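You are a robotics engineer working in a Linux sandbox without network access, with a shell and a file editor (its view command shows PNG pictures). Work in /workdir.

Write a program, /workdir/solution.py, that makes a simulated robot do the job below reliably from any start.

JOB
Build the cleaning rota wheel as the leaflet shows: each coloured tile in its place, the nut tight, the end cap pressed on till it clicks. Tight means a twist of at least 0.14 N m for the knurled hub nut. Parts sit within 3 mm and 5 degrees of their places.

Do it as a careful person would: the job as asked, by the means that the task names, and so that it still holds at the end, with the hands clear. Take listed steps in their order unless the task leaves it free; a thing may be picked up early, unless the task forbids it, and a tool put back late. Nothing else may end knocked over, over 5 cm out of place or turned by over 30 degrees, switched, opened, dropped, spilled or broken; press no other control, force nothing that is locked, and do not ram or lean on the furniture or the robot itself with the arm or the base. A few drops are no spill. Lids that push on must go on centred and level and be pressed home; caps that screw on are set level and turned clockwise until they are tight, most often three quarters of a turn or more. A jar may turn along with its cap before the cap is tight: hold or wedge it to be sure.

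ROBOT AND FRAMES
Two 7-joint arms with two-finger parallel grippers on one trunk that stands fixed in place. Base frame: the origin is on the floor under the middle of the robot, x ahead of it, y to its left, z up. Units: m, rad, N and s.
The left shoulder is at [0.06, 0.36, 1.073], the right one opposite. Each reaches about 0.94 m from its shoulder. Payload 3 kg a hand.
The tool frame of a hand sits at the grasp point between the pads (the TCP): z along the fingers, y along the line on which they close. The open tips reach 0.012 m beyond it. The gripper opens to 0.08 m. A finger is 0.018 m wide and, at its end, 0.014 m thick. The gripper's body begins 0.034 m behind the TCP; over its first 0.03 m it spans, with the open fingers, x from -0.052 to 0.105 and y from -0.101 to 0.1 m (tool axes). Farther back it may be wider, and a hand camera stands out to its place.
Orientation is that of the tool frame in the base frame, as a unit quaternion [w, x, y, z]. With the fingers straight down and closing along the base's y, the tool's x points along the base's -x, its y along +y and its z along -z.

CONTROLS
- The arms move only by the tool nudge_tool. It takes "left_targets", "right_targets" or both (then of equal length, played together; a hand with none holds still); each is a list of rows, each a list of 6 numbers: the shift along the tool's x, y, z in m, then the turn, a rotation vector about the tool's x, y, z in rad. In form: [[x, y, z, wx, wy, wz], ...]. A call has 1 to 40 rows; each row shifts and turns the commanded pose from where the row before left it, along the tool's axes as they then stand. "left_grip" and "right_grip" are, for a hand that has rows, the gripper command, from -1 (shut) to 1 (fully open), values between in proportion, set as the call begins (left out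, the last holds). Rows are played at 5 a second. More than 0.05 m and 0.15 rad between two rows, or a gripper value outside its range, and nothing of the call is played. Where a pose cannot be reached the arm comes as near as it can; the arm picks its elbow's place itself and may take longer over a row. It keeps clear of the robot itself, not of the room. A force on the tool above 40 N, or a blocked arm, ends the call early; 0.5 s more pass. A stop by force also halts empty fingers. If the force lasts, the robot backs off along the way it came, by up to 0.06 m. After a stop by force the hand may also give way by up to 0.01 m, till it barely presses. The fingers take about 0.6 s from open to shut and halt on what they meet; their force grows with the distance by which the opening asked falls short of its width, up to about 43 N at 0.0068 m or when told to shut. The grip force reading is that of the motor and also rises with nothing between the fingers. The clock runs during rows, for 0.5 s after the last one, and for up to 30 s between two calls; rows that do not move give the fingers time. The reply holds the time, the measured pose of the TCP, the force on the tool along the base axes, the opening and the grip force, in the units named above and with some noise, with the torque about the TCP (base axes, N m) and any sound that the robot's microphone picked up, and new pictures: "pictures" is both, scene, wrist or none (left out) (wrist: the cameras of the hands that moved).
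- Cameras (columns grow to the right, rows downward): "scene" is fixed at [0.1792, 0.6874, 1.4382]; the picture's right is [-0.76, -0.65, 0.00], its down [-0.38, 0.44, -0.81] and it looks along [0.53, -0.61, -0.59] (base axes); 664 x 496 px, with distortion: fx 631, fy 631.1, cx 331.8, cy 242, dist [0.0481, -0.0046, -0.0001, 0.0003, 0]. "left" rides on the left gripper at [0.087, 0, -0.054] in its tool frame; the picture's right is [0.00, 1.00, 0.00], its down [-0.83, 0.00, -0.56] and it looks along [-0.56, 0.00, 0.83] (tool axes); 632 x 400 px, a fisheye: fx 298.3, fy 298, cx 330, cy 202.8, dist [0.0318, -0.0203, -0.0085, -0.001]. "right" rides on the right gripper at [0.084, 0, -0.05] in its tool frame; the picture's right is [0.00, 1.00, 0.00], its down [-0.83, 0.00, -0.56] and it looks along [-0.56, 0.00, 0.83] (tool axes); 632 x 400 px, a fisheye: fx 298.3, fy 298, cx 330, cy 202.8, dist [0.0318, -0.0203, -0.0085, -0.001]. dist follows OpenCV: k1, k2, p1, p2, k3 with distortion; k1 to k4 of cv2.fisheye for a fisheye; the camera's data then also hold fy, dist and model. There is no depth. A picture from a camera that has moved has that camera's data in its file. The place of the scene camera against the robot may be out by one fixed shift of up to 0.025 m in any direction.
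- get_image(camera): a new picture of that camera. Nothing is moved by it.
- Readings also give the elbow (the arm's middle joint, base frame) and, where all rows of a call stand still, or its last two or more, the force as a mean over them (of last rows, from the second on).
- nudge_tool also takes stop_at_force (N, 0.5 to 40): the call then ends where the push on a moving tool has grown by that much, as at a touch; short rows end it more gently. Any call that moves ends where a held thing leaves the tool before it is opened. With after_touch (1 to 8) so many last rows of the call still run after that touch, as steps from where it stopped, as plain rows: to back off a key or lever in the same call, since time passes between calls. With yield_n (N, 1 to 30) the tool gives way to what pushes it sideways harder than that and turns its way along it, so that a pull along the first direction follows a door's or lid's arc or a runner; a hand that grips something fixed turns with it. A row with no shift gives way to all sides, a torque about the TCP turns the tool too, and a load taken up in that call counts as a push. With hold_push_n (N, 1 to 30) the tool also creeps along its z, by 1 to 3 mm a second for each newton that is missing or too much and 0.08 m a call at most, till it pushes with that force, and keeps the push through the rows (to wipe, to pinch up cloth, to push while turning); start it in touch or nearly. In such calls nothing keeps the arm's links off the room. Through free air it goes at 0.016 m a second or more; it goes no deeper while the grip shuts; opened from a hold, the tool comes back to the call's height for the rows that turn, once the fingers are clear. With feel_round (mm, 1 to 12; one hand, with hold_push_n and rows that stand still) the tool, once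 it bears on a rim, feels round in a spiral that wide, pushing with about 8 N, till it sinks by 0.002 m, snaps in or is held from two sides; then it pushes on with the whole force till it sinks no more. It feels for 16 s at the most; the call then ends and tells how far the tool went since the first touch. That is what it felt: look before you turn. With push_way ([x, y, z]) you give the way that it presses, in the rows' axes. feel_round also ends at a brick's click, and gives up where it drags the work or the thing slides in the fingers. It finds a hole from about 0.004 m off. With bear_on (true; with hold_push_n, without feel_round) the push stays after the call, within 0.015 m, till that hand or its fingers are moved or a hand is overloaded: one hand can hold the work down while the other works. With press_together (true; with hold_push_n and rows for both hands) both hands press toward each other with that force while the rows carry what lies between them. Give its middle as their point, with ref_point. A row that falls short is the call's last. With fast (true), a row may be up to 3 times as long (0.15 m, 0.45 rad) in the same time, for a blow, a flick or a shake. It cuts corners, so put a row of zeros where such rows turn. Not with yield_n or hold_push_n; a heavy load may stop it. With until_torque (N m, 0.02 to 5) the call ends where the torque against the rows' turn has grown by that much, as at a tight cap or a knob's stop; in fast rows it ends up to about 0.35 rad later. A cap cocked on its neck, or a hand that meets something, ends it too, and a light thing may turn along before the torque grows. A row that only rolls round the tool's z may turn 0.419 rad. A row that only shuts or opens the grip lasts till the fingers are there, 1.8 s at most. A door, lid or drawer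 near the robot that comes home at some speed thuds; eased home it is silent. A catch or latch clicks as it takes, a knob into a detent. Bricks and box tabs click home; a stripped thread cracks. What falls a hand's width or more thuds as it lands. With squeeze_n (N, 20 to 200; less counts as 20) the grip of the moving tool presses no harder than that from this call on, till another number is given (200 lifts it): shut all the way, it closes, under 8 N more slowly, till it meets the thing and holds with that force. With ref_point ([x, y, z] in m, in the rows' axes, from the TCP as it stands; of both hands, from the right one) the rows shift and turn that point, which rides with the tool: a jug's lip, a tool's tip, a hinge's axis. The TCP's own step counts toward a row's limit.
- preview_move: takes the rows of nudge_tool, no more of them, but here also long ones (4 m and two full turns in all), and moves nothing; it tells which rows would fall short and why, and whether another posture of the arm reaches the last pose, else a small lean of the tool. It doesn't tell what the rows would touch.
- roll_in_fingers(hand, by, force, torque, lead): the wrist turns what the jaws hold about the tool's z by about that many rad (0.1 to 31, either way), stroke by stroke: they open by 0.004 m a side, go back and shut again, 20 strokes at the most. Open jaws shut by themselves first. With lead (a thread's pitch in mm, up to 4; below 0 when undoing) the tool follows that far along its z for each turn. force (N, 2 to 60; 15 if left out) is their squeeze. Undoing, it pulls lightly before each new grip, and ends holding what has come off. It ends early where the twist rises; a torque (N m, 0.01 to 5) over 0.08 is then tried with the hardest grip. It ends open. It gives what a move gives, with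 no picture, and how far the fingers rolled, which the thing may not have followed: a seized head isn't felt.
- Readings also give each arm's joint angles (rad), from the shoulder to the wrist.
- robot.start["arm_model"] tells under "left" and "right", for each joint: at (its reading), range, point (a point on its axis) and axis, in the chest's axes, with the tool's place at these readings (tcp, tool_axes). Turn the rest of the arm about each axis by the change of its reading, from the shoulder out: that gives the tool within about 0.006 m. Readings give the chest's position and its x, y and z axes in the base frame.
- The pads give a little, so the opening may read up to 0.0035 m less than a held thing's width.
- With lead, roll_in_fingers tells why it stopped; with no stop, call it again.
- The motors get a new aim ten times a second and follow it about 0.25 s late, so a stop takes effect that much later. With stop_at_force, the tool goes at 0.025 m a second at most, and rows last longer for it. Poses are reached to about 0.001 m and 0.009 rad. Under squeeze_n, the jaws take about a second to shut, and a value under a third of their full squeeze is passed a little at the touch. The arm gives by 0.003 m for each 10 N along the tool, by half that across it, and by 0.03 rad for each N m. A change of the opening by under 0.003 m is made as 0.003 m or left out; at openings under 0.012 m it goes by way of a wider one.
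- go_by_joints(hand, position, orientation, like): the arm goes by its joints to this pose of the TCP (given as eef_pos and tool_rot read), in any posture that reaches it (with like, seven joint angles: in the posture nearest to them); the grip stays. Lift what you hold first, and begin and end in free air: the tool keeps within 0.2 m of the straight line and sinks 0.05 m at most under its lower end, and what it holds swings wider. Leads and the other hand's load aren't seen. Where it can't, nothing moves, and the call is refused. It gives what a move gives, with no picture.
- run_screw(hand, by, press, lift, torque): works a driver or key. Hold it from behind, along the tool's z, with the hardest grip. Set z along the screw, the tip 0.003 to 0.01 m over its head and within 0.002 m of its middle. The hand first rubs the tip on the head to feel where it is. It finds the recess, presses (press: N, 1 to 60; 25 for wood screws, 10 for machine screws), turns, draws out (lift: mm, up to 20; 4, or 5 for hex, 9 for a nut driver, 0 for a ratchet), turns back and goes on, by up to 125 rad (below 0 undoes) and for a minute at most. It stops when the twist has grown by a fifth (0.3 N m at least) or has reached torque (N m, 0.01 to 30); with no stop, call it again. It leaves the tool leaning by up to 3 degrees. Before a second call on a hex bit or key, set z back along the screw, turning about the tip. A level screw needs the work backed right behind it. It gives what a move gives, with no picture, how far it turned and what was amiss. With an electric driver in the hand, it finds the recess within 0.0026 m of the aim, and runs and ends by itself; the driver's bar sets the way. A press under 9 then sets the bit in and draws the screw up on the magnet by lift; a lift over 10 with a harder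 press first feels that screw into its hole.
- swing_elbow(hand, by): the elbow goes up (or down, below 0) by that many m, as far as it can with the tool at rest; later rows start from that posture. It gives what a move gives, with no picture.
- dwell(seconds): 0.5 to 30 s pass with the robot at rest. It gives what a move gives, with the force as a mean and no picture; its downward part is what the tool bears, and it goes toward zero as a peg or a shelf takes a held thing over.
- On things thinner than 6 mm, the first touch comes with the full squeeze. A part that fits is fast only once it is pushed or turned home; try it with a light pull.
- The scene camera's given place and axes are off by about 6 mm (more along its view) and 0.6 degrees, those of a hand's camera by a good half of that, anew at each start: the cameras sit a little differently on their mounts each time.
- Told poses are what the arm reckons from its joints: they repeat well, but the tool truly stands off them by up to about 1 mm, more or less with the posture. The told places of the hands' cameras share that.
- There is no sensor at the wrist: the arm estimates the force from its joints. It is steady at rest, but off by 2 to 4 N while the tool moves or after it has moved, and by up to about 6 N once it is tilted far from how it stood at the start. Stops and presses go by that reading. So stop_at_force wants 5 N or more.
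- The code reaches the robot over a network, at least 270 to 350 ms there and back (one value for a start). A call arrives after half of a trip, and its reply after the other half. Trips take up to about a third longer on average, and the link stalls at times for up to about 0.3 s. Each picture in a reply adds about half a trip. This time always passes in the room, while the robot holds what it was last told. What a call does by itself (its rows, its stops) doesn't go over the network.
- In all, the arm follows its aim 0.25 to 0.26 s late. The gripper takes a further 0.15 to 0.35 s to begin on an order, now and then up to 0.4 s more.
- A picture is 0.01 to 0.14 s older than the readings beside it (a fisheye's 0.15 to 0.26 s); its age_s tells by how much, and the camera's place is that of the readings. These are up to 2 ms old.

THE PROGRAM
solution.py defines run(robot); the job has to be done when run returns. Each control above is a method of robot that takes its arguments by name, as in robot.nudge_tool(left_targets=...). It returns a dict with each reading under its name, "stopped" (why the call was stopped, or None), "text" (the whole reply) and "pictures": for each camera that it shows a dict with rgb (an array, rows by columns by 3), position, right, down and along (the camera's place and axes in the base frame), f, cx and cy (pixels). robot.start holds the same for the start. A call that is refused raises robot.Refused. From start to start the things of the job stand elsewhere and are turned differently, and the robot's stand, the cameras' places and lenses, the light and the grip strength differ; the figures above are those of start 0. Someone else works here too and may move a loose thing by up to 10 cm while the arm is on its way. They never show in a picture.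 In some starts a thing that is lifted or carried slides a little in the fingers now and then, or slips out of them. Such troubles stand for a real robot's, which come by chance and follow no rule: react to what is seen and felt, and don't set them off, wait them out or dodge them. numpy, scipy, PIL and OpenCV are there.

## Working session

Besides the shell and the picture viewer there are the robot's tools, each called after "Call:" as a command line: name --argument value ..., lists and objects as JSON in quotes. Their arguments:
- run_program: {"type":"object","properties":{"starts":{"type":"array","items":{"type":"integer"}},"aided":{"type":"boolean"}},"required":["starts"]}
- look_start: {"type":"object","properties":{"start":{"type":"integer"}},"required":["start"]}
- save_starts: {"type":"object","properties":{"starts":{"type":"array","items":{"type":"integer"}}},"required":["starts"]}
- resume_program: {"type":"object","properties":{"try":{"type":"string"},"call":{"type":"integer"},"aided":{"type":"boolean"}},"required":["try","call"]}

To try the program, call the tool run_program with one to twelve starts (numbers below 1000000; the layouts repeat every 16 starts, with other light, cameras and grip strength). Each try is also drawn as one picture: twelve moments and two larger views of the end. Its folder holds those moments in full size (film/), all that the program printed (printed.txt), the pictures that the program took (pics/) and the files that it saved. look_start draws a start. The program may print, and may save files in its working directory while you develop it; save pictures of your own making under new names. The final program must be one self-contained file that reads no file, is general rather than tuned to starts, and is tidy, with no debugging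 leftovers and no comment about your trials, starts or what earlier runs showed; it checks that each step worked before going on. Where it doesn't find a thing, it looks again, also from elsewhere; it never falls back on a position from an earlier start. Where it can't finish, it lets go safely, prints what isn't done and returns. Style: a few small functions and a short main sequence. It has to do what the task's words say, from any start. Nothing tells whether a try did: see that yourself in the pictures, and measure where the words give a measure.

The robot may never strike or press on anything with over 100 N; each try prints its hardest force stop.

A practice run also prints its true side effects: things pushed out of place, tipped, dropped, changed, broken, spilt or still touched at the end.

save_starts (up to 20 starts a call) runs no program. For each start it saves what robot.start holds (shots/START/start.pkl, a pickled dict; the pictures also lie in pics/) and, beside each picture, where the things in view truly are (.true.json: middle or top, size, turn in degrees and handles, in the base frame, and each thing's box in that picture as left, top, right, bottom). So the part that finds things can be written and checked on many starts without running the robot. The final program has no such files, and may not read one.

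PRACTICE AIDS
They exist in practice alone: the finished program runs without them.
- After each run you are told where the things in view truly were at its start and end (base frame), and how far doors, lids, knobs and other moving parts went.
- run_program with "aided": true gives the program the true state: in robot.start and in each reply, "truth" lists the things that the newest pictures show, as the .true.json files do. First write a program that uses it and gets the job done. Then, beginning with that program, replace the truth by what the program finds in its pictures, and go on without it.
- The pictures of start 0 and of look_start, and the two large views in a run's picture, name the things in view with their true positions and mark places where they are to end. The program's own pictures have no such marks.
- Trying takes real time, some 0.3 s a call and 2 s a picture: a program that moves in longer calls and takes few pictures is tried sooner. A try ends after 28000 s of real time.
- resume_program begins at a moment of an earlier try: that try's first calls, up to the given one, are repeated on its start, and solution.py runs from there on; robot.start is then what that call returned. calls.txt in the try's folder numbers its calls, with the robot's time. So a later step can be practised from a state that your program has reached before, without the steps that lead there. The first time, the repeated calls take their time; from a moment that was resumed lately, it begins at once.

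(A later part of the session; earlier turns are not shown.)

Call:
run_program --starts '[59,60,61,62,63,64,65,66,67,68,69,70]'

```text
start 59: the program ran to its end; ended at 1038 s after 414 calls; force stops 0; side effects: none; picture: runs/031_start59/film.png
truly, at the start (base frame, m): rota base middle [0.721, 0.054, 0.79], turned -100.0 degrees; red chore tile middle [0.763, 0.304, 0.748], turned -86.0 degrees; yellow chore tile middle [0.557, 0.3, 0.748], turned -100.0 degrees; blue chore tile middle [0.684, -0.203, 0.748], turned -76.0 degrees; orange chore tile middle [0.762, -0.188, 0.748], turned -93.0 degrees; green chore tile middle [0.648, 0.294, 0.748], turned -81.0 degrees; purple chore tile middle [0.557, -0.186, 0.748], turned -94.0 degrees; spacer bush middle [0.831, -0.185, 0.749], turned -87.0 degrees; room number wheel middle [0.888, 0.37, 0.749], turned -110.0 degrees; week disc middle [0.904, -0.252, 0.746], turned -122.0 degrees; brass collar middle [0.847, 0.244, 0.745], turned -78.0 degrees; knurled hub nut middle [0.792, -0.332, 0.748], turned -123.0 degrees; end cap middle [0.594, -0.273, 0.748], turned -112.0 degrees
truly, at the end (base frame, m): rota base middle [0.721, 0.056, 0.79], turned -108.0 degrees; red chore tile middle [0.654, 0.077, 0.762], turned -108.0 degrees; yellow chore tile middle [0.671, -0.003, 0.762], turned -47.0 degrees; blue chore tile middle [0.749, -0.028, 0.762], turned 12.0 degrees; orange chore tile middle [0.811, 0.027, 0.762], turned 72.0 degrees; green chore tile middle [0.793, 0.109, 0.762], turned 132.0 degrees; purple chore tile middle [0.714, 0.133, 0.762], turned -168.0 degrees; room number wheel middle [0.732, 0.053, 0.781], turned -108.0 degrees; week disc middle [0.732, 0.052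, 0.797], turned -108.0 degrees; brass collar middle [0.732, 0.052, 0.808], turned -83.0 degrees; knurled hub nut middle [0.732, 0.052, 0.822], turned -94.0 degrees; end cap middle [0.732, 0.052, 0.841], turned -105.0 degrees
the orange tile slipped out on its way; looking again
the end cap is not where it was; looking again

start 60: the program ran to its end; ended at 1091 s after 419 calls; force stops 0; side effects: none; picture: runs/031_start60/film.png
truly, at the start (base frame, m): rota base middle [0.747, 0.05, 0.79], turned -90.0 degrees; red chore tile middle [0.76, 0.284, 0.748], turned -86.0 degrees; yellow chore tile middle [0.6, 0.301, 0.748], turned -94.0 degrees; blue chore tile middle [0.687, -0.2, 0.748], turned -102.0 degrees; orange chore tile middle [0.776, -0.167, 0.748], turned -93.0 degrees; green chore tile middle [0.679, 0.306, 0.748], turned -79.0 degrees; purple chore tile middle [0.562, -0.196, 0.748], turned -88.0 degrees; spacer bush middle [0.848, -0.151, 0.749], turned -74.0 degrees; room number wheel middle [0.887, 0.383, 0.749], turned -81.0 degrees; week disc middle [0.835, -0.282, 0.746], turned -114.0 degrees; brass collar middle [0.896, 0.217, 0.745], turned -59.0 degrees; knurled hub nut middle [0.758, -0.323, 0.748], turned -76.0 degrees; end cap middle [0.602, -0.327, 0.748], turned -69.0 degrees
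truly, at the end (base frame, m): rota base middle [0.666, 0.056, 0.79], turned -85.0 degrees; red chore tile middle [0.596, 0.049, 0.762], turned -85.0 degrees; yellow chore tile middle [0.644, -0.018, 0.762], turned -25.0 degrees; blue chore tile middle [0.725, -0.01, 0.762], turned 35.0 degrees; orange chore tile middle [0.759, 0.065, 0.762], turned 95.0 degrees; green chore tile middle [0.712, 0.131, 0.762], turned 155.0 degrees; purple chore tile middle [0.631, 0.124, 0.762], turned -145.0 degrees; room number wheel middle [0.678, 0.057, 0.781], turned -86.0 degrees; week disc middle [0.678, 0.057, 0.797], turned -85.0 degrees; brass collar middle [0.678, 0.057, 0.808], turned -71.0 degrees; knurled hub nut middle [0.678, 0.057, 0.822], turned -67.0 degrees; end cap middle [0.678, 0.057, 0.841], turned -56.0 degrees
the green tile slipped out on its way; looking again
the week disc slipped out on its way; looking again

start 61: the program ran to its end; ended at 977 s after 384 calls; force stops 0; side effects: none; picture: runs/031_start61/film.png
truly, at the start (base frame, m): rota base middle [0.69, 0.065, 0.79], turned -90.0 degrees; red chore tile middle [0.785, 0.296, 0.748], turned -96.0 degrees; yellow chore tile middle [0.559, 0.292, 0.748], turned -93.0 degrees; blue chore tile middle [0.696, -0.193, 0.748], turned -89.0 degrees; orange chore tile middle [0.78, -0.164, 0.748], turned -87.0 degrees; green chore tile middle [0.666, 0.325, 0.748], turned -91.0 degrees; purple chore tile middle [0.59, -0.203, 0.748], turned -107.0 degrees; spacer bush middle [0.857, -0.043, 0.749], turned -107.0 degrees; room number wheel middle [0.924, 0.359, 0.749], turned -73.0 degrees; week disc middle [0.829, -0.282, 0.746], turned -107.0 degrees; brass collar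 middle [0.723, 0.284, 0.745], turned -104.0 degrees; knurled hub nut middle [0.714, -0.292, 0.748], turned -78.0 degrees; end cap middle [0.582, -0.301, 0.748], turned -115.0 degrees
truly, at the end (base frame, m): rota base middle [0.69, 0.065, 0.79], turned -90.0 degrees; red chore tile middle [0.62, 0.065, 0.762], turned -90.0 degrees; yellow chore tile middle [0.661, -0.006, 0.762], turned -30.0 degrees; blue chore tile middle [0.743, -0.006, 0.762], turned 30.0 degrees; orange chore tile middle [0.784, 0.066, 0.762], turned 90.0 degrees; green chore tile middle [0.742, 0.137, 0.762], turned 150.0 degrees; purple chore tile middle [0.66, 0.136, 0.762], turned -150.0 degrees; room number wheel middle [0.702, 0.065, 0.781], turned -84.0 degrees; week disc middle [0.702, 0.066, 0.797], turned -90.0 degrees; brass collar middle [0.702, 0.066, 0.808], turned -105.0 degrees; knurled hub nut middle [0.702, 0.065, 0.822], turned -128.0 degrees; end cap middle [0.702, 0.065, 0.841], turned -122.0 degrees

start 62: the program ran to its end; ended at 923 s after 372 calls; force stops 0; side effects: none; picture: runs/031_start62/film.png
truly, at the start (base frame, m): rota base middle [0.683, 0.066, 0.79], turned -88.0 degrees; red chore tile middle [0.765, 0.288, 0.748], turned -86.0 degrees; yellow chore tile middle [0.583, 0.316, 0.748], turned -104.0 degrees; blue chore tile middle [0.678, -0.164, 0.748], turned -94.0 degrees; orange chore tile middle [0.771, -0.175, 0.748], turned -90.0 degrees; green chore tile middle [0.678, 0.327, 0.748], turned -73.0 degrees; purple chore tile middle [0.589, -0.174, 0.748], turned -64.0 degrees; spacer bush middle [0.83, -0.172, 0.749], turned -96.0 degrees; room number wheel middle [0.88, 0.354, 0.749], turned -89.0 degrees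; week disc middle [0.839, -0.26, 0.746], turned -91.0 degrees; brass collar middle [0.857, 0.209, 0.745], turned -103.0 degrees; knurled hub nut middle [0.732, -0.281, 0.748], turned -96.0 degrees; end cap middle [0.648, -0.296, 0.748], turned -124.0 degrees
truly, at the end (base frame, m): rota base middle [0.682, 0.064, 0.79], turned -88.0 degrees; red chore tile middle [0.612, 0.061, 0.762], turned -88.0 degrees; yellow chore tile middle [0.655, -0.008, 0.762], turned -28.0 degrees; blue chore tile middle [0.738, -0.005, 0.762], turned 32.0 degrees; orange chore tile middle [0.776, 0.068, 0.762], turned 92.0 degrees; green chore tile middle [0.732, 0.138, 0.762], turned 152.0 degrees; purple chore tile middle [0.65, 0.135, 0.762], turned -148.0 degrees; room number wheel middle [0.694, 0.065, 0.781], turned -87.0 degrees; week disc middle [0.694, 0.065, 0.797], turned -87.0 degrees; brass collar middle [0.694, 0.065, 0.808], turned -117.0 degrees; knurled hub nut middle [0.693, 0.065, 0.822], turned -100.0 degrees; end cap middle [0.694, 0.065, 0.842], turned -129.0 degrees
the green tile is not where it was; looking again

start 63: the program ran to its end; ended at 862 s after 345 calls; force stops 0; side effects: none; picture: runs/031_start63/film.png
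truly, at the start (base frame, m): rota base middle [0.722, 0.051, 0.79], turned -97.0 degrees; red chore tile middle [0.76, 0.293, 0.748], turned -99.0 degrees; yellow chore tile middle [0.602, 0.299, 0.748], turned -107.0 degrees; blue chore tile middle [0.681, -0.208, 0.748], turned -96.0 degrees; orange chore tile middle [0.766, -0.196, 0.748], turned -96.0 degrees; green chore tile middle [0.681, 0.271, 0.748], turned -91.0 degrees; purple chore tile middle [0.601, -0.211, 0.748], turned -105.0 degrees; spacer bush middle [0.835, -0.183, 0.749], turned -97.0 degrees; room number wheel middle [0.937, 0.362, 0.749], turned -88.0 degrees; week disc middle [0.876, -0.258, 0.746], turned -54.0 degrees; brass collar middle [0.837, 0.261, 0.745], turned -90.0 degrees; knurled hub nut middle [0.76, -0.336, 0.748], turned -70.0 degrees; end cap middle [0.683, -0.345, 0.748], turned -113.0 degrees
truly, at the end (base frame, m): rota base middle [0.72, 0.052, 0.79], turned -97.0 degrees; red chore tile middle [0.65, 0.06, 0.762], turned -97.0 degrees; yellow chore tile middle [0.682, -0.016, 0.762], turned -37.0 degrees; blue chore tile middle [0.764, -0.026, 0.762], turned 23.0 degrees; orange chore tile middle [0.814, 0.041, 0.762], turned 83.0 degrees; green chore tile middle [0.781, 0.116, 0.762], turned 143.0 degrees; purple chore tile middle [0.7, 0.126, 0.762], turned -157.0 degrees; room number wheel middle [0.732, 0.05, 0.781], turned -97.0 degrees; week disc middle [0.732, 0.05, 0.797], turned -97.0 degrees; brass collar middle [0.732, 0.05, 0.808], turned -89.0 degrees; knurled hub nut middle [0.732, 0.05, 0.822], turned -57.0 degrees; end cap middle [0.732, 0.05, 0.841], turned -72.0 degrees

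start 64: the program ran to its end; ended at 949 s after 391 calls; force stops 0; side effects: none; picture: runs/031_start64/film.png
truly, at the start (base frame, m): rota base middle [0.681, 0.038, 0.79], turned -91.0 degrees; red chore tile middle [0.756, 0.269, 0.748], turned -89.0 degrees; yellow chore tile middle [0.597, 0.328, 0.748], turned -118.0 degrees; blue chore tile middle [0.674, -0.193, 0.748], turned -90.0 degrees; orange chore tile middle [0.762, -0.176, 0.748], turned -90.0 degrees; green chore tile middle [0.687, 0.269, 0.748], turned -91.0 degrees; purple chore tile middle [0.593, -0.204, 0.748], turned -102.0 degrees; spacer bush middle [0.853, -0.138, 0.749], turned -113.0 degrees; room number wheel middle [0.884, 0.345, 0.749], turned -83.0 degrees; week disc middle [0.837, -0.287, 0.746], turned -86.0 degrees; brass collar middle [0.862, 0.217, 0.745], turned -108.0 degrees; knurled hub nut middle [0.839, -0.212, 0.748], turned -88.0 degrees; end cap middle [0.572, -0.318, 0.748], turned -55.0 degrees
truly, at the end (base frame, m): rota base middle [0.68, 0.039, 0.79], turned -91.0 degrees; red chore tile middle [0.61, 0.039, 0.762], turned -91.0 degrees; yellow chore tile middle [0.65, -0.032, 0.762], turned -31.0 degrees; blue chore tile middle [0.732, -0.033, 0.762], turned 30.0 degrees; orange chore tile middle [0.774, 0.038, 0.762], turned 90.0 degrees; green chore tile middle [0.734, 0.109, 0.762], turned 150.0 degrees; purple chore tile middle [0.652, 0.11, 0.762], turned -150.0 degrees; room number wheel middle [0.693, 0.039, 0.781], turned -91.0 degrees; week disc middle [0.692, 0.039, 0.797], turned -93.0 degrees; brass collar middle [0.693, 0.039, 0.808], turned -109.0 degrees; knurled hub nut middle [0.692, 0.039, 0.822],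 turned -80.0 degrees; end cap middle [0.692, 0.039, 0.841], turned -62.0 degrees
the purple tile is not where it was; looking again

start 65: the program ran to its end; ended at 1030 s after 409 calls; force stops 0; side effects: none; picture: runs/031_start65/film.png
truly, at the start (base frame, m): rota base middle [0.689, 0.061, 0.79], turned -96.0 degrees; red chore tile middle [0.764, 0.313, 0.748], turned -93.0 degrees; yellow chore tile middle [0.587, 0.285, 0.748], turned -92.0 degrees; blue chore tile middle [0.687, -0.173, 0.748], turned -102.0 degrees; orange chore tile middle [0.772, -0.168, 0.748], turned -75.0 degrees; green chore tile middle [0.696, 0.31, 0.748], turned -89.0 degrees; purple chore tile middle [0.582, -0.167, 0.748], turned -71.0 degrees; spacer bush middle [0.845, -0.134, 0.749], turned -98.0 degrees; room number wheel middle [0.902, 0.369, 0.749], turned -72.0 degrees; week disc middle [0.823, -0.286, 0.746], turned -108.0 degrees; brass collar middle [0.866, 0.107, 0.745], turned -105.0 degrees; knurled hub nut middle [0.733, -0.29, 0.748], turned -117.0 degrees; end cap middle [0.618, -0.334, 0.748], turned -109.0 degrees
truly, at the end (base frame, m): rota base middle [0.69, 0.06, 0.79], turned -96.0 degrees; red chore tile middle [0.62, 0.067, 0.762], turned -96.0 degrees; yellow chore tile middle [0.654, -0.008, 0.762], turned -36.0 degrees; blue chore tile middle [0.735, -0.017, 0.762], turned 24.0 degrees; orange chore tile middle [0.784, 0.05, 0.762], turned 84.0 degrees; green chore tile middle [0.751, 0.125, 0.762], turned 144.0 degrees; purple chore tile middle [0.669, 0.134, 0.762], turned -156.0 degrees; room number wheel middle [0.702, 0.058, 0.781], turned -97.0 degrees; week disc middle [0.702, 0.059, 0.797],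 turned -97.0 degrees; brass collar middle [0.702, 0.058, 0.808], turned -101.0 degrees; knurled hub nut middle [0.702, 0.059, 0.822], turned -124.0 degrees; end cap middle [0.702, 0.059, 0.841], turned -65.0 degrees
the yellow tile is not where it was; looking again
the orange tile is not where it was; looking again

start 66: the program ran to its end; ended at 937 s after 359 calls; force stops 0; side effects: none; picture: runs/031_start66/film.png
truly, at the start (base frame, m): rota base middle [0.684, 0.045, 0.79], turned -96.0 degrees; red chore tile middle [0.759, 0.298, 0.748], turned -80.0 degrees; yellow chore tile middle [0.573, 0.277, 0.748], turned -112.0 degrees; blue chore tile middle [0.696, -0.185, 0.748], turned -91.0 degrees; orange chore tile middle [0.767, -0.191, 0.748], turned -86.0 degrees; green chore tile middle [0.681, 0.3, 0.748], turned -84.0 degrees; purple chore tile middle [0.623, -0.192, 0.748], turned -83.0 degrees; spacer bush middle [0.88, -0.112, 0.749], turned -112.0 degrees; room number wheel middle [0.89, 0.368, 0.749], turned -105.0 degrees; week disc middle [0.849, -0.277, 0.746], turned -97.0 degrees; brass collar middle [0.832, 0.23, 0.745], turned -86.0 degrees; knurled hub nut middle [0.857, -0.183, 0.748], turned -98.0 degrees; end cap middle [0.555, -0.198, 0.748], turned -104.0 degrees
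truly, at the end (base frame, m): rota base middle [0.682, 0.044, 0.79], turned -96.0 degrees; red chore tile middle [0.613, 0.051, 0.762], turned -96.0 degrees; yellow chore tile middle [0.645, -0.023, 0.762], turned -36.0 degrees; blue chore tile middle [0.728, -0.032, 0.762], turned 24.0 degrees; orange chore tile middle [0.776, 0.035, 0.762], turned 84.0 degrees; green chore tile middle [0.742, 0.109, 0.762], turned 144.0 degrees; purple chore tile middle [0.661, 0.118, 0.762], turned -156.0 degrees; room number wheel middle [0.694, 0.043, 0.781], turned -96.0 degrees; week disc middle [0.694, 0.043, 0.797], turned -97.0 degrees; brass collar middle [0.694, 0.043, 0.808], turned -88.0 degrees; knurled hub nut middle [0.694, 0.043, 0.822], turned -92.0 degrees; end cap middle [0.694, 0.043, 0.841], turned -105.0 degrees
the yellow tile slipped out on its way; looking again

start 67: the program ran to its end; ended at 937 s after 368 calls; force stops 0; side effects: none; picture: runs/031_start67/film.png
truly, at the start (base frame, m): rota base middle [0.7, 0.052, 0.79], turned -86.0 degrees; red chore tile middle [0.773, 0.289, 0.748], turned -83.0 degrees; yellow chore tile middle [0.598, 0.285, 0.748], turned -97.0 degrees; blue chore tile middle [0.693, -0.199, 0.748], turned -88.0 degrees; orange chore tile middle [0.772, -0.183, 0.748], turned -95.0 degrees; green chore tile middle [0.679, 0.269, 0.748], turned -95.0 degrees; purple chore tile middle [0.612, -0.18, 0.748], turned -97.0 degrees; spacer bush middle [0.877, -0.049, 0.749], turned -89.0 degrees; room number wheel middle [0.899, 0.344, 0.749], turned -94.0 degrees; week disc middle [0.845, -0.231, 0.746], turned -88.0 degrees; brass collar middle [0.882, 0.146, 0.745], turned -97.0 degrees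; knurled hub nut middle [0.801, -0.336, 0.748], turned -75.0 degrees; end cap middle [0.664, -0.288, 0.748], turned -88.0 degrees
truly, at the end (base frame, m): rota base middle [0.699, 0.052, 0.79], turned -86.0 degrees; red chore tile middle [0.63, 0.047, 0.762], turned -86.0 degrees; yellow chore tile middle [0.676, -0.021, 0.762], turned -26.0 degrees; blue chore tile middle [0.757, -0.016, 0.762], turned 34.0 degrees; orange chore tile middle [0.793, 0.059, 0.762], turned 94.0 degrees; green chore tile middle [0.747, 0.127, 0.762], turned 154.0 degrees; purple chore tile middle [0.666, 0.121, 0.762], turned -146.0 degrees; room number wheel middle [0.711, 0.053, 0.781], turned -87.0 degrees; week disc middle [0.711, 0.053, 0.797], turned -87.0 degrees; brass collar middle [0.711, 0.053, 0.808], turned -124.0 degrees; knurled hub nut middle [0.711, 0.053, 0.822], turned -43.0 degrees; end cap middle [0.711, 0.053, 0.841], turned -96.0 degrees
the yellow tile is not where it was; looking again

start 68: the program ran to its end; ended at 975 s after 385 calls; force stops 0; side effects: none; picture: runs/031_start68/film.png
truly, at the start (base frame, m): rota base middle [0.736, 0.055, 0.79], turned -88.0 degrees; red chore tile middle [0.784, 0.307, 0.748], turned -87.0 degrees; yellow chore tile middle [0.602, 0.331, 0.748], turned -87.0 degrees; blue chore tile middle [0.696, -0.181, 0.748], turned -95.0 degrees; orange chore tile middle [0.77, -0.164, 0.748], turned -94.0 degrees; green chore tile middle [0.702, 0.305, 0.748], turned -71.0 degrees; purple chore tile middle [0.603, -0.19, 0.748], turned -75.0 degrees; spacer bush middle [0.832, -0.144, 0.749], turned -84.0 degrees; room number wheel middle [0.944, 0.291, 0.749], turned -91.0 degrees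; week disc middle [0.861, -0.227, 0.746], turned -98.0 degrees; brass collar middle [0.847, 0.229, 0.745], turned -97.0 degrees; knurled hub nut middle [0.777, -0.303, 0.748], turned -91.0 degrees; end cap middle [0.622, -0.302, 0.748], turned -88.0 degrees
truly, at the end (base frame, m): rota base middle [0.735, 0.056, 0.79], turned -87.0 degrees; red chore tile middle [0.664, 0.052, 0.762], turned -87.0 degrees; yellow chore tile middle [0.709, -0.017, 0.762], turned -27.0 degrees; blue chore tile middle [0.791, -0.014, 0.762], turned 33.0 degrees; orange chore tile middle [0.829, 0.059, 0.762], turned 93.0 degrees; green chore tile middle [0.785, 0.129, 0.762], turned 153.0 degrees; purple chore tile middle [0.702, 0.125, 0.762], turned -147.0 degrees; room number wheel middle [0.747, 0.056, 0.781], turned -87.0 degrees; week disc middle [0.747, 0.056, 0.797], turned -88.0 degrees; brass collar middle [0.746, 0.056, 0.808], turned -101.0 degrees; knurled hub nut middle [0.747, 0.056, 0.822], turned -84.0 degrees; end cap middle [0.747, 0.056, 0.841], turned -98.0 degrees

start 69: the program ran to its end; ended at 939 s after 358 calls; force stops 0; side effects: none; picture: runs/031_start69/film.png
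truly, at the start (base frame, m): rota base middle [0.751, 0.044, 0.79], turned -86.0 degrees; red chore tile middle [0.758, 0.261, 0.748], turned -94.0 degrees; yellow chore tile middle [0.581, 0.291, 0.748], turned -72.0 degrees; blue chore tile middle [0.69, -0.178, 0.748], turned -88.0 degrees; orange chore tile middle [0.762, -0.184, 0.748], turned -96.0 degrees; green chore tile middle [0.679, 0.31, 0.748], turned -86.0 degrees; purple chore tile middle [0.573, -0.105, 0.748], turned -90.0 degrees; spacer bush middle [0.85, -0.173, 0.749], turned -58.0 degrees; room number wheel middle [0.899, 0.372, 0.749], turned -83.0 degrees; week disc middle [0.833, -0.291, 0.746], turned -86.0 degrees; brass collar middle [0.904, 0.221, 0.745], turned -107.0 degrees; knurled hub nut middle [0.74, -0.288, 0.748], turned -58.0 degrees; end cap middle [0.609, -0.29, 0.748], turned -108.0 degrees
truly, at the end (base frame, m): rota base middle [0.742, 0.046, 0.79], turned -86.0 degrees; red chore tile middle [0.672, 0.041, 0.762], turned -86.0 degrees; yellow chore tile middle [0.718, -0.027, 0.762], turned -26.0 degrees; blue chore tile middle [0.799, -0.022, 0.762], turned 34.0 degrees; orange chore tile middle [0.836, 0.052, 0.762], turned 94.0 degrees; green chore tile middle [0.79, 0.121, 0.762], turned 154.0 degrees; purple chore tile middle [0.709, 0.116, 0.762], turned -146.0 degrees; room number wheel middle [0.754, 0.047, 0.781], turned -86.0 degrees; week disc middle [0.754, 0.047, 0.797], turned -89.0 degrees; brass collar middle [0.754, 0.047, 0.808], turned -124.0 degrees; knurled hub nut middle [0.754, 0.047, 0.822], turned -63.0 degrees; end cap middle [0.754, 0.047, 0.842], turned -132.0 degrees

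start 70: the program ran to its end; ended at 899 s after 343 calls; force stops 0; side effects: none; picture: runs/031_start70/film.png
truly, at the start (base frame, m): rota base middle [0.766, 0.052, 0.79], turned -90.0 degrees; red chore tile middle [0.764, 0.265, 0.748], turned -86.0 degrees; yellow chore tile middle [0.595, 0.328, 0.748], turned -92.0 degrees; blue chore tile middle [0.686, -0.194, 0.748], turned -98.0 degrees; orange chore tile middle [0.761, -0.194, 0.748], turned -84.0 degrees; green chore tile middle [0.682, 0.329, 0.748], turned -98.0 degrees; purple chore tile middle [0.573, -0.093, 0.748], turned -108.0 degrees; spacer bush middle [0.881, -0.123, 0.749], turned -112.0 degrees; room number wheel middle [0.939, 0.269, 0.749], turned -88.0 degrees; week disc middle [0.844, -0.23, 0.746], turned -112.0 degrees; brass collar middle [0.84, 0.227, 0.745], turned -82.0 degrees; knurled hub nut middle [0.724, -0.334, 0.748], turned -64.0 degrees; end cap middle [0.603, -0.186, 0.748], turned -83.0 degrees
truly, at the end (base frame, m): rota base middle [0.741, 0.051, 0.79], turned -88.0 degrees; red chore tile middle [0.671, 0.048, 0.762], turned -88.0 degrees; yellow chore tile middle [0.715, -0.022, 0.762], turned -28.0 degrees; blue chore tile middle [0.796, -0.019, 0.762], turned 32.0 degrees; orange chore tile middle [0.836, 0.054, 0.762], turned 92.0 degrees; green chore tile middle [0.792, 0.124, 0.762], turned 152.0 degrees; purple chore tile middle [0.71, 0.121, 0.762], turned -148.0 degrees; room number wheel middle [0.753, 0.051, 0.781], turned -88.0 degrees; week disc middle [0.753, 0.051, 0.797], turned -88.0 degrees; brass collar middle [0.753, 0.051, 0.808], turned -88.0 degrees; knurled hub nut middle [0.753, 0.051, 0.822],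 turned -23.0 degrees; end cap middle [0.753, 0.051, 0.841], turned -93.0 degrees
```

```bash
cd /workdir; python3 dev/t_disc2.py runs/031_*; grep -n "wheel" runs/031_start61/log.txt | cut -c1-260 | tail -20
```

```text
week disc
59 pick err   0.1 (moved 2) | hand  -4.6(0.07) sh 0.95 slid 1.1 | put  -0.8(0.08)
60 pick err  12.6 (moved 95) | hand  -0.1(0.07) sh 1.00 slid 0.2 | hand  -0.2(0.07) sh 1.00 slid 0.5 | put  -0.4(0.08)
61 pick err   0.1 (moved 1) | hand   0.3(0.06) sh 1.00 slid 0.6 | hand   0.5(0.06) sh 1.00 slid 0.8 | put  -1.1(0.07)
62 pick err   0.4 (moved 0) | hand   0.3(0.07) sh 0.98 slid 0.8 | put  -0.6(0.08)
63 pick err  -0.0 (moved 1) | hand   2.1(0.08) sh 0.88 slid 0.2 | put  -0.0(0.08)
64 pick err  -0.3 (moved 1) | hand   1.0(0.07) sh 1.00 slid 0.3 | put  -1.8(0.08)
65 pick err  -0.7 (moved 1) | hand   0.6(0.06) sh 1.00 slid 0.7 | put  -1.0(0.08)
66 pick err   0.4 (moved 1) | hand   0.3(0.07) sh 1.00 slid 0.8 | put  -0.5(0.09)
67 pick err   0.2 (moved 2) | hand   0.1(0.07) sh 0.93 slid 0.7 | hand  -0.2(0.07) sh 1.00 slid 0.8 | put  -0.6(0.09)
68 pick err  -0.1 (moved 1) | hand   0.8(0.07) sh 0.98 slid 0.6 | put  -1.0(0.09)
69 pick err   0.0 (moved 0) | hand   2.0(0.07) sh 1.00 slid 1.0 | put  -1.7(0.09)
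70 pick err  -0.2 (moved 0) | hand   0.0(0.06) sh 0.98 slid 0.9 | put  -0.9(0.07)
room number wheel
59 pick err  -0.1 (moved 1) | hand  -1.1(0.01) sh 1.00 slid 2.7 | put  -0.1(0.01)
60 pick err   0.1 (moved 1) | hand  -0.1(0.01) sh 0.95 slid 1.2 | put  -1.3(0.01)
61 pick err   0.2 (moved 1) | hand  -0.0(0.01) sh 0.99 slid 0.9 | put   5.3(0.01)
62 pick err  -0.2 (moved 1) | hand  -0.0(0.01) sh 0.94 slid 0.3 | put  -0.0(0.01)
63 pick err  -0.1 (moved 1) | hand  -0.1(0.01) sh 0.99 slid 0.6 | put   0.1(0.01)
64 pick err   0.3 (moved 2) | hand  -0.3(0.01) sh 0.97 slid 1.1 | put  -0.2(0.01)
65 pick err   0.6 (moved 2) | hand   0.3(0.01) sh 0.96 slid 1.2 | put  -0.3(0.01)
66 pick err  -0.4 (moved 1) | hand   0.1(0.01) sh 0.97 slid 0.4 | put  -0.1(0.01)
67 pick err   0.1 (moved 1) | hand   0.2(0.01) sh 0.97 slid 0.7 | put  -0.1(0.01)
68 pick err  -0.0 (moved 2) | hand  -0.1(0.01) sh 0.97 slid 0.1 | put   0.2(0.01)
69 pick err   0.4 (moved 1) | hand  -0.0(0.01) sh 1.00 slid 0.8 | put  -0.1(0.01)
70 pick err  -0.3 (moved 1) | hand   0.1(0.01) sh 0.90 slid 0.1 | put  -0.4(0.01)
54:[44]   fit#17 room number wheel share=0.99 at [924.77 362.51 739.8 ] h=-0.2 tilt=0.0 change [ 0.77  0.51 -0.2 ] r[-0.03 -0.03 -0.18]
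88:[59] < survey {'blue': [696.0, -192.0], 'yellow': [558.0, 293.0], 'red': [785.0, 298.0], 'purple': [590.0, -202.0], 'green': [666.0, 327.0], 'orange': [781.0, -163.0], 'spacer': [858.0, -41.0], 'wheel': [925.0, 363.0], 'disc': [830.0, -282.0], 'collar': [72
358:[244] > mount room number wheel
359:[244] > best_plan room number wheel
366:[250]   fit#91 room number wheel share=1.00 at [923.2  359.99 739.75] h=17.8 tilt=0.1 change [-2.25 -1.94 -0.05] r[ 0.03 -0.03  0.76]
372:[255]   fit#92 room number wheel share=0.99 at [672.65  51.44 853.71] h=0.9 tilt=0.5 change [-0.25  0.58  0.65] r[ 0.05 -0.32  0.05] held [-8.81 -0.57 19.82]
385:[265]   fit#95 room number wheel share=1.00 at [670.38  51.89 771.8 ] h=0.5 tilt=0.3 change [-0.65 -0.32 -0.3 ] r[ 0.35  0.14 -0.33]
386:[265] in_place room number wheel True [-0.65 -0.32 -0.3 ] r[ 0.35  0.14 -0.33]
```

```bash
cd /workdir; grep -n "calibrate\|survey\|slide_base\|PRINT\|tighten\|press_cap" runs/031_start60/log.txt | cut -c1-220; grep -n "fit#.* base" runs/031_start60/log.txt | cut -c1-150 | head -30
```

```text
1:[0] > calibrate right
51:[36] < calibrate [ 2.81 -1.25  5.03] r[-0.04  0.2   0.13] base [678.93  56.89 739.98] r[0.   0.   5.34] cpu 3.6
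52:[36] > calibrate left
78:[59] < calibrate [ 2.65  0.01 -2.9 ] r[ 0.04 -0.25 -0.16] base [678.31  55.53 739.76] r[0.   0.   5.22] cpu 0.9
79:[59] > survey
101:[65] < survey {'blue': [685.0, -200.0], 'yellow': [599.0, 304.0], 'red': [760.0, 284.0], 'purple': [561.0, -195.0], 'green': [679.0, 307.0], 'orange': [774.0, -168.0], 'spacer': [846.0, -152.0], 'wheel': [888.0, 384.
258:[172] PRINT the green tile slipped out on its way; looking again
259:[172] > survey green tile
308:[194] < survey {'blue': [726.0, -10.0], 'yellow': [645.0, -20.0], 'red': [597.0, 49.0], 'purple': [632.0, 124.0], 'green': [674.0, 301.0], 'orange': [774.0, -168.0], 'spacer': [846.0, -152.0], 'wheel': [888.0, 384.0]
454:[294] PRINT the week disc slipped out on its way; looking again
455:[294] > survey week disc
502:[318] < survey {'blue': [726.0, -10.0], 'yellow': [645.0, -20.0], 'red': [597.0, 49.0], 'purple': [632.0, 124.0], 'green': [713.0, 129.0], 'orange': [760.0, 64.0], 'spacer': [678.0, 56.0], 'wheel': [678.0, 56.0], 'di
588:[375] > tighten
604:[389] < tighten <class 'numpy.bool'> cpu 0.6
605:[389] > press_cap
643:[417] < press_cap True cpu 0.7
4:[3]   fit#1 base share=0.27 at [778.3   45.08 744.35] h=0.1 tilt=2.1 change [-0.7   1.08  4.35] r[2.   0.47 0.1 ]
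5:[3]   fit#2 base share=0.94 at [756.59  46.6  743.77] h=0.0 tilt=0.2 change [-1.27  2.67  3.77] r[-0.13  0.2  -2.98]
8:[6]   fit#3 base share=0.16 at [756.19  58.83 744.77] h=5.4 tilt=1.4 change [-0.4  12.22  1.03] r[ 1.56 -0.06  5.39]
9:[6]   fit#4 base share=0.35 at [683.04  47.55 737.14] h=5.5 tilt=0.8 change [-2.57  3.84 -2.86] r[ 0.81 -0.18 -0.55]
10:[6]   fit#5 base share=0.22 at [681.43  65.22 737.9 ] h=5.5 tilt=0.2 change [-1.54  0.38 -2.1 ] r[ 0.04  0.16 -0.49]
11:[6]   fit#6 base share=0.18 at [703.07  52.94 745.12] h=5.3 tilt=2.2 change [-0.93 -0.06  5.12] r[2.21 0.16 5.34]
15:[10]   fit#7 base share=0.13 at [756.73  65.82 745.58] h=5.5 tilt=1.4 change [ 0.14 19.21  1.86] r[-1.23 -0.07  5.48]
16:[10]   fit#8 base share=0.30 at [678.02  50.4  736.94] h=5.5 tilt=1.1 change [-1.61  3.59 -3.06] r[ 0.32  1.03 -0.5 ]
17:[10]   fit#9 base share=0.29 at [676.13  61.16 734.49] h=7.8 tilt=4.4 change [-1.93 -6.62 -5.51] r[ 2.65  3.56 -1.28]
18:[10]   fit#10 base share=0.14 at [662.5   48.97 736.51] h=-3.0 tilt=4.0 change [ 3.55 -0.85 -3.49] r[ 0.87  3.93 -0.01]
22:[14]   fit#11 base share=0.06 at [756.62  55.95 745.65] h=-1.7 tilt=0.4 change [0.03 9.34 1.9 ] r[-0.09  0.16 -1.72]
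23:[14]   fit#12 base share=0.98 at [675.52  59.09 745.46] h=5.5 tilt=0.2 change [-2.09 -5.72  5.46] r[ 0.2   0.12 -0.49]
27:[18]   fit#13 base share=0.13 at [757.86  58.68 749.88] h=3.8 tilt=5.7 change [ 1.25 12.06  6.14] r[-1.84 -5.57  3.72]
28:[18]   fit#14 base share=0.48 at [684.62  57.51 739.92] h=4.6 tilt=2.9 change [-4.2   1.96 -0.08] r[ 0.63 -2.82 -1.38]
29:[18]   fit#15 base share=0.25 at [685.57  73.19 735.37] h=5.3 tilt=1.0 change [-0.83 -3.75 -4.63] r[-1.    0.17 -0.73]
30:[18]   fit#16 base share=0.10 at [703.14  65.3  738.83] h=17.7 tilt=0.8 change [-3.57  1.48 -1.17] r[ 0.01  0.81 -0.29]
33:[21]   fit#17 base share=0.26 at [692.07  53.51 745.55] h=5.4 tilt=0.8 change [-5.84  1.13  5.55] r[ 0.79 -0.04 -0.59]
34:[21]   fit#18 base share=0.88 at [676.82  52.7  744.31] h=5.3 tilt=0.3 change [0.11 2.7  4.31] r[-0.21  0.23 -0.65]
35:[21]   fit#19 base share=0.17 at [700.71  32.87 743.76] h=6.2 tilt=3.3 change [-0.19  0.89  3.76] r[2.16 2.51 0.18]
38:[24]   fit#20 base share=0.82 at [676.81  53.17 744.44] h=5.3 tilt=0.3 change [0.03 0.47 0.14] r[-0.   -0.05 -0.03]
42:[28]   fit#21 base share=0.95 at [675.28  56.19 745.19] h=5.5 tilt=0.2 change [-1.21  3.62  0.89] r[ 0.3  -0.05  0.11]
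46:[32]   fit#22 base share=0.95 at [675.5   58.74 745.22] h=5.5 tilt=0.2 change [-0.76  6.13  0.93] r[ 0.37 -0.13  0.16]
50:[36]   fit#23 base share=0.94 at [682.96  55.13 744.71] h=5.3 tilt=0.3 change [6.34 1.85 0.43] r[ 0.27 -0.49 -0.03]
56:[40]   fit#24 base share=0.86 at [679.99  54.55 737.26] h=5.2 tilt=0.3 change [ 3.14  1.23 -2.74] r[ 0.29  0.05 -0.81]
57:[40]   fit#25 base share=0.28 at [695.54  55.24 738.56] h=5.3 tilt=1.5 change [-2.53 -0.5  -1.44] r[ 1.44 -0.25 -0.73]
58:[40]   fit#26 base share=0.22 at [658.05  52.12 739.66] h=5.7 tilt=2.4 change [ 2.27  1.9  -0.34] r[ 1.69 -1.67 -0.31]
61:[43]   fit#27 base share=0.80 at [680.13  54.04 737.32] h=5.2 tilt=0.3 change [ 0.09 -0.53  0.06] r[ 0.01 -0.01  0.01]
65:[47]   fit#28 base share=0.91 at [680.19  56.9  737.2 ] h=5.2 tilt=0.3 change [ 0.41  2.32 -0.07] r[-0.13  0.23  0.01]
69:[51]   fit#29 base share=0.94 at [679.71  56.12 736.82] h=5.1 tilt=0.3 change [-0.14  1.58 -0.45] r[-0.23  0.22 -0.07]
73:[55]   fit#30 base share=0.94 at [678.8   56.88 736.76] h=5.0 tilt=0.2 change [-0.97  2.42 -0.52] r[-0.45  0.12 -0.16]
```

```bash
cd /workdir; sed -n 358,420p runs/031_start61/log.txt | cut -c1-250
```

```text
[244] > mount room number wheel
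[244] > best_plan room number wheel
[244] < best_plan left take [0.92 0.36 0.76] aim 17->1 lean 35->35 roll 0 back 0.004 open 0.051 lift 0.04 seating True goal [0.67 0.05] cost 1.4 q [ 0.09  0.99 -0.13  1.17 -0.23  0.42 -2.61] cpu 0.2
[245]   . nudge r 5  t=513.5 [0.6691, 0.049, 0.9304] F [-1.5, 1.1, -1.0] op 0.0478  
[246]   . go_by r 0  t=518.3 [0.4, -0.3597, 1.0399] F [-1.1, -0.3, 0.2] op 0.0478 ('q', [0.009, -0.627, -0.005, 2.747, -0.005, 1.021, 0.005]) 
[247]   . go_by l 0  t=522.3 [0.9211, 0.3607, 0.9301] F [0.5, 2.0, -0.2] op 0.0302 ('q', [0.08, 0.955, -0.11, 1.175, -0.243, 0.443, -2.613]) 
[248]   . nudge l 5  t=524.2 [0.921, 0.3613, 0.8124] F [1.5, 0.0, -0.4] op 0.0302  
[249]   . nudge l 1 {'left_grip': 0.275} t=525.6 [0.9208, 0.3611, 0.812] F [1.6, 0.2, -0.5] op 0.0512  
[250]   fit#91 room number wheel share=1.00 at [923.2  359.99 739.75] h=17.8 tilt=0.1 change [-2.25 -1.94 -0.05] r[ 0.03 -0.03  0.76]
[251]   . nudge l 2  t=528.2 [0.9194, 0.3593, 0.7851] F [0.5, 0.5, -1.1] op 0.0512  
[252]   . nudge l 5 {'stop_at_force': 9} t=530.0 [0.9192, 0.3581, 0.7616] F [0.4, -0.1, -0.6] op 0.0512  
[253]   . nudge l 1 {'left_grip': -1.0} t=531.8 [0.9192, 0.3581, 0.7617] F [0.5, 0.0, -0.7] op 0.0334  
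[254]   . nudge l 26  t=537.9 [0.6683, 0.0507, 0.8753] F [-0.7, 1.2, -1.2] op 0.0334  
[254] > insert
[255]   fit#92 room number wheel share=0.99 at [672.65  51.44 853.71] h=0.9 tilt=0.5 change [-0.25  0.58  0.65] r[ 0.05 -0.32  0.05] held [-8.81 -0.57 19.82]
[255]   fit#93 base share=0.92 at [672.09  52.55 740.33] h=1.0 tilt=0.1 change [-0.18  1.14  0.13] r[ 0.01 -0.04  0.26]
[256]   . nudge l 1 {'stop_at_force': 10} t=540.4 [0.6685, 0.0527, 0.8661] F [-1.1, -0.4, -0.6] op 0.0334  
[257]   . nudge l 1 {'stop_at_force': 10} t=541.4 [0.6681, 0.0527, 0.8658] F [-1.3, -0.7, -0.7] op 0.0334  
[258]   . nudge l 1 {'stop_at_force': 10} t=542.5 [0.6674, 0.0512, 0.8653] F [-0.3, 1.0, -0.2] op 0.0334  
[259]   . nudge l 1 {'stop_at_force': 10} t=543.5 [0.6683, 0.0518, 0.8655] F [-1.5, 0.8, -0.4] op 0.0334  
[260]   . nudge l 5 {'stop_at_force': 6} t=545.4 [0.6683, 0.0519, 0.8568] F [1.3, 0.0, -1.5] op 0.0334  
[260] < insert <class 'numpy.ndarray'> cpu 0.1
[261]   . nudge l 16 {'stop_at_force': 8} t=547.8 [0.6683, 0.0511, 0.8345] F [-0.4, 1.3, -0.6] op 0.0334  stopped in row 8 (left hand): the force on the tool changed by as much as was asked; the commanded pose now lies on the row's line, as far along
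[262]   . nudge l 3 {'hold_push_n': 5, 'feel_round': 2, 'push_way': [-0.5671087936212159, -0.0034349145669964583, 0.8236357311089698]} t=562.9 [0.6663, 0.0511, 0.7925] F [0.8, 0.5, -0.7] op 0.0332  the left tool went since the first touch: [-0.0019, 
[263]   . nudge l 1 {'left_grip': 0.1} t=564.4 [0.6663, 0.0511, 0.7925] F [0.8, 0.3, -0.8] op 0.0442  
[264]   . nudge l 2  t=565.6 [0.6656, 0.0511, 0.8375] F [2.0, -1.1, -1.3] op 0.0442  
[265]   fit#94 base share=1.00 at [671.01  52.18 740.09] h=0.8 tilt=0.1 change [-1.08 -0.35 -0.24] r[ 0.04 -0.02 -0.1 ]
[265]   fit#95 room number wheel share=1.00 at [670.38  51.89 771.8 ] h=0.5 tilt=0.3 change [-0.65 -0.32 -0.3 ] r[ 0.35  0.14 -0.33]
[265] in_place room number wheel True [-0.65 -0.32 -0.3 ] r[ 0.35  0.14 -0.33]
[265] < mount checkpoint 265 cpu 0.4
[265] > mount week disc
[265] > best_plan week disc
[265] < best_plan right take [ 0.83 -0.29  0.76] aim 69->91 lean 40->40 roll 0 back 0.004 open 0.071 lift 0.04 seating True goal [0.67 0.05] cost 0.3 q [ 0.06  0.81 -0.1   1.38  0.96  0.93  1.34] cpu 0.2
[266]   . nudge l 4  t=568.8 [0.6657, 0.0517, 0.9294] F [-0.4, 0.3, -1.5] op 0.0442  
[267]   . go_by l 0  t=572.4 [0.4203, 0.52, 1.0404] F [0.0, 0.1, 0.0] op 0.0442 ('q', [-0.375, -0.435, -0.042, 2.601, -0.021, 0.974, -0.401]) 
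[268]   . go_by r 0  t=575.7 [0.8287, -0.2854, 0.93] F [-1.6, -0.6, -1.5] op 0.0478 ('q', [0.082, 0.775, -0.134, 1.381, 0.963, 0.962, 1.361]) 
[269]   . nudge r 5  t=577.5 [0.8287, -0.2857, 0.8074] F [-0.9, -0.4, -1.4] op 0.0478  
[270]   . nudge r 1 {'right_grip': 0.77} t=579.0 [0.8286, -0.286, 0.8069] F [-1.3, -0.4, -1.7] op 0.0708  
[271]   fit#96 week disc share=1.00 at [ 829.68 -281.88  740.16] h=-20.8 tilt=0.0 change [-0.58 -0.46  0.25] r[-0.01 -0.01 -0.  ]
[272]   . nudge r 2  t=581.6 [0.8281, -0.2865, 0.7789] F [-1.5, -1.2, -1.0] op 0.0708  
[273]   . nudge r 5 {'stop_at_force': 9} t=583.5 [0.828, -0.2859, 0.7576] F [-1.8, 1.6, -0.8] op 0.0708  
[274]   . nudge r 1 {'right_grip': -1.0} t=585.5 [0.8278, -0.2857, 0.7574] F [-1.9, 1.8, -0.9] op 0.0528  
[275]   . nudge r 23  t=591.0 [0.671, 0.047, 0.8708] F [1.1, -0.6, -1.3] op 0.0528  
[275] > insert
[276]   fit#97 week disc share=1.00 at [671.44  50.61 853.88] h=1.0 tilt=0.2 change [ 0.3  -0.52  0.21] r[-0.29 -0.19  0.11] held [-8.12  0.3  15.42]
[276]   fit#98 base share=1.00 at [671.27  51.05 740.18] h=0.7 tilt=0.1 change [ 0.24 -1.13  0.08] r[-0.01  0.01 -0.15]
[277]   . nudge r 1 {'stop_at_force': 10} t=593.5 [0.6707, 0.0474, 0.8616] F [0.4, -0.5, -0.9] op 0.0528  
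[278]   . nudge r 1 {'stop_at_force': 10} t=594.5 [0.6707, 0.0472, 0.8613] F [0.0, -0.8, -0.8] op 0.0528  
[279]   . nudge r 5 {'stop_at_force': 6} t=596.1 [0.6716, 0.0471, 0.8576] F [-1.2, 0.1, -0.4] op 0.0528  stopped in row 4 (right hand): the force on the tool changed by as much as was asked; the commanded pose now lies on the row's line, as far along
[280]   . nudge r 1  t=597.2 [0.6711, 0.0474, 0.8694] F [-0.9, 0.0, -0.4] op 0.0528  
[281]   fit#99 week disc share=1.00 at [671.98  51.2  852.77] h=0.4 tilt=0.1 change [ 0.59 -0.44  0.3 ] r[-0.16 -0.16  0.08] held [-8.    0.59 15.4 ]
[281]   fit#100 base share=1.00 at [671.26  51.2  740.33] h=0.7 tilt=0.1 change [-0.01  0.15  0.15] r[ 0.    0.02 -0.01]
[282]   . nudge r 1 {'stop_at_force': 10} t=599.6 [0.67, 0.048, 0.8614] F [0.0, 1.5, -1.3] op 0.0528  
[283]   . nudge r 5 {'stop_at_force': 6} t=601.5 [0.6706, 0.0471, 0.8518] F [-0.2, 0.2, -1.1] op 0.0528  
[283] < insert <class 'numpy.ndarray'> cpu 0.1
[284]   . nudge r 11 {'stop_at_force': 8} t=604.0 [0.671, 0.0473, 0.8303] F [-0.5, -0.4, 0.0] op 0.0528  stopped in row 8 (right hand): the force on the tool changed by as much as was asked; the commanded pose now lies on the row's line, as far along
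[285]   . nudge r 3 {'hold_push_n': 5, 'feel_round': 2, 'push_way': [-0.6444601648777721, 0.0022993635225686537, 0.764634428215932]} t=610.4 [0.6707, 0.0472, 0.8083] F [-1.1, -0.7, -0.6] op 0.0528  the right tool went since the first touch: [0.0001, 
[286]   . nudge r 1 {'right_grip': 0.595} t=611.8 [0.6707, 0.0472, 0.8083] F [-1.0, -0.7, -1.7] op 0.0638  
[287]   . nudge r 2  t=613.1 [0.6708, 0.0466, 0.852] F [-0.7, -0.3, -1.0] op 0.0638  
[288]   fit#101 base share=1.00 at [671.61  51.33 740.4 ] h=0.7 tilt=0.1 change [0.35 0.12 0.08] r[-0.01  0.    0.04]
[288]   fit#102 week disc share=0.97 at [671.65  51.16 790.66] h=0.7 tilt=0.3 change [-0.02 -0.24 -0.74] r[ 0.14 -0.37  0.  ]
[288] in_place week disc True [-0.02 -0.24 -0.74] r[ 0.14 -0.37  0.  ]
[288] < mount checkpoint 288 cpu 0.5
```

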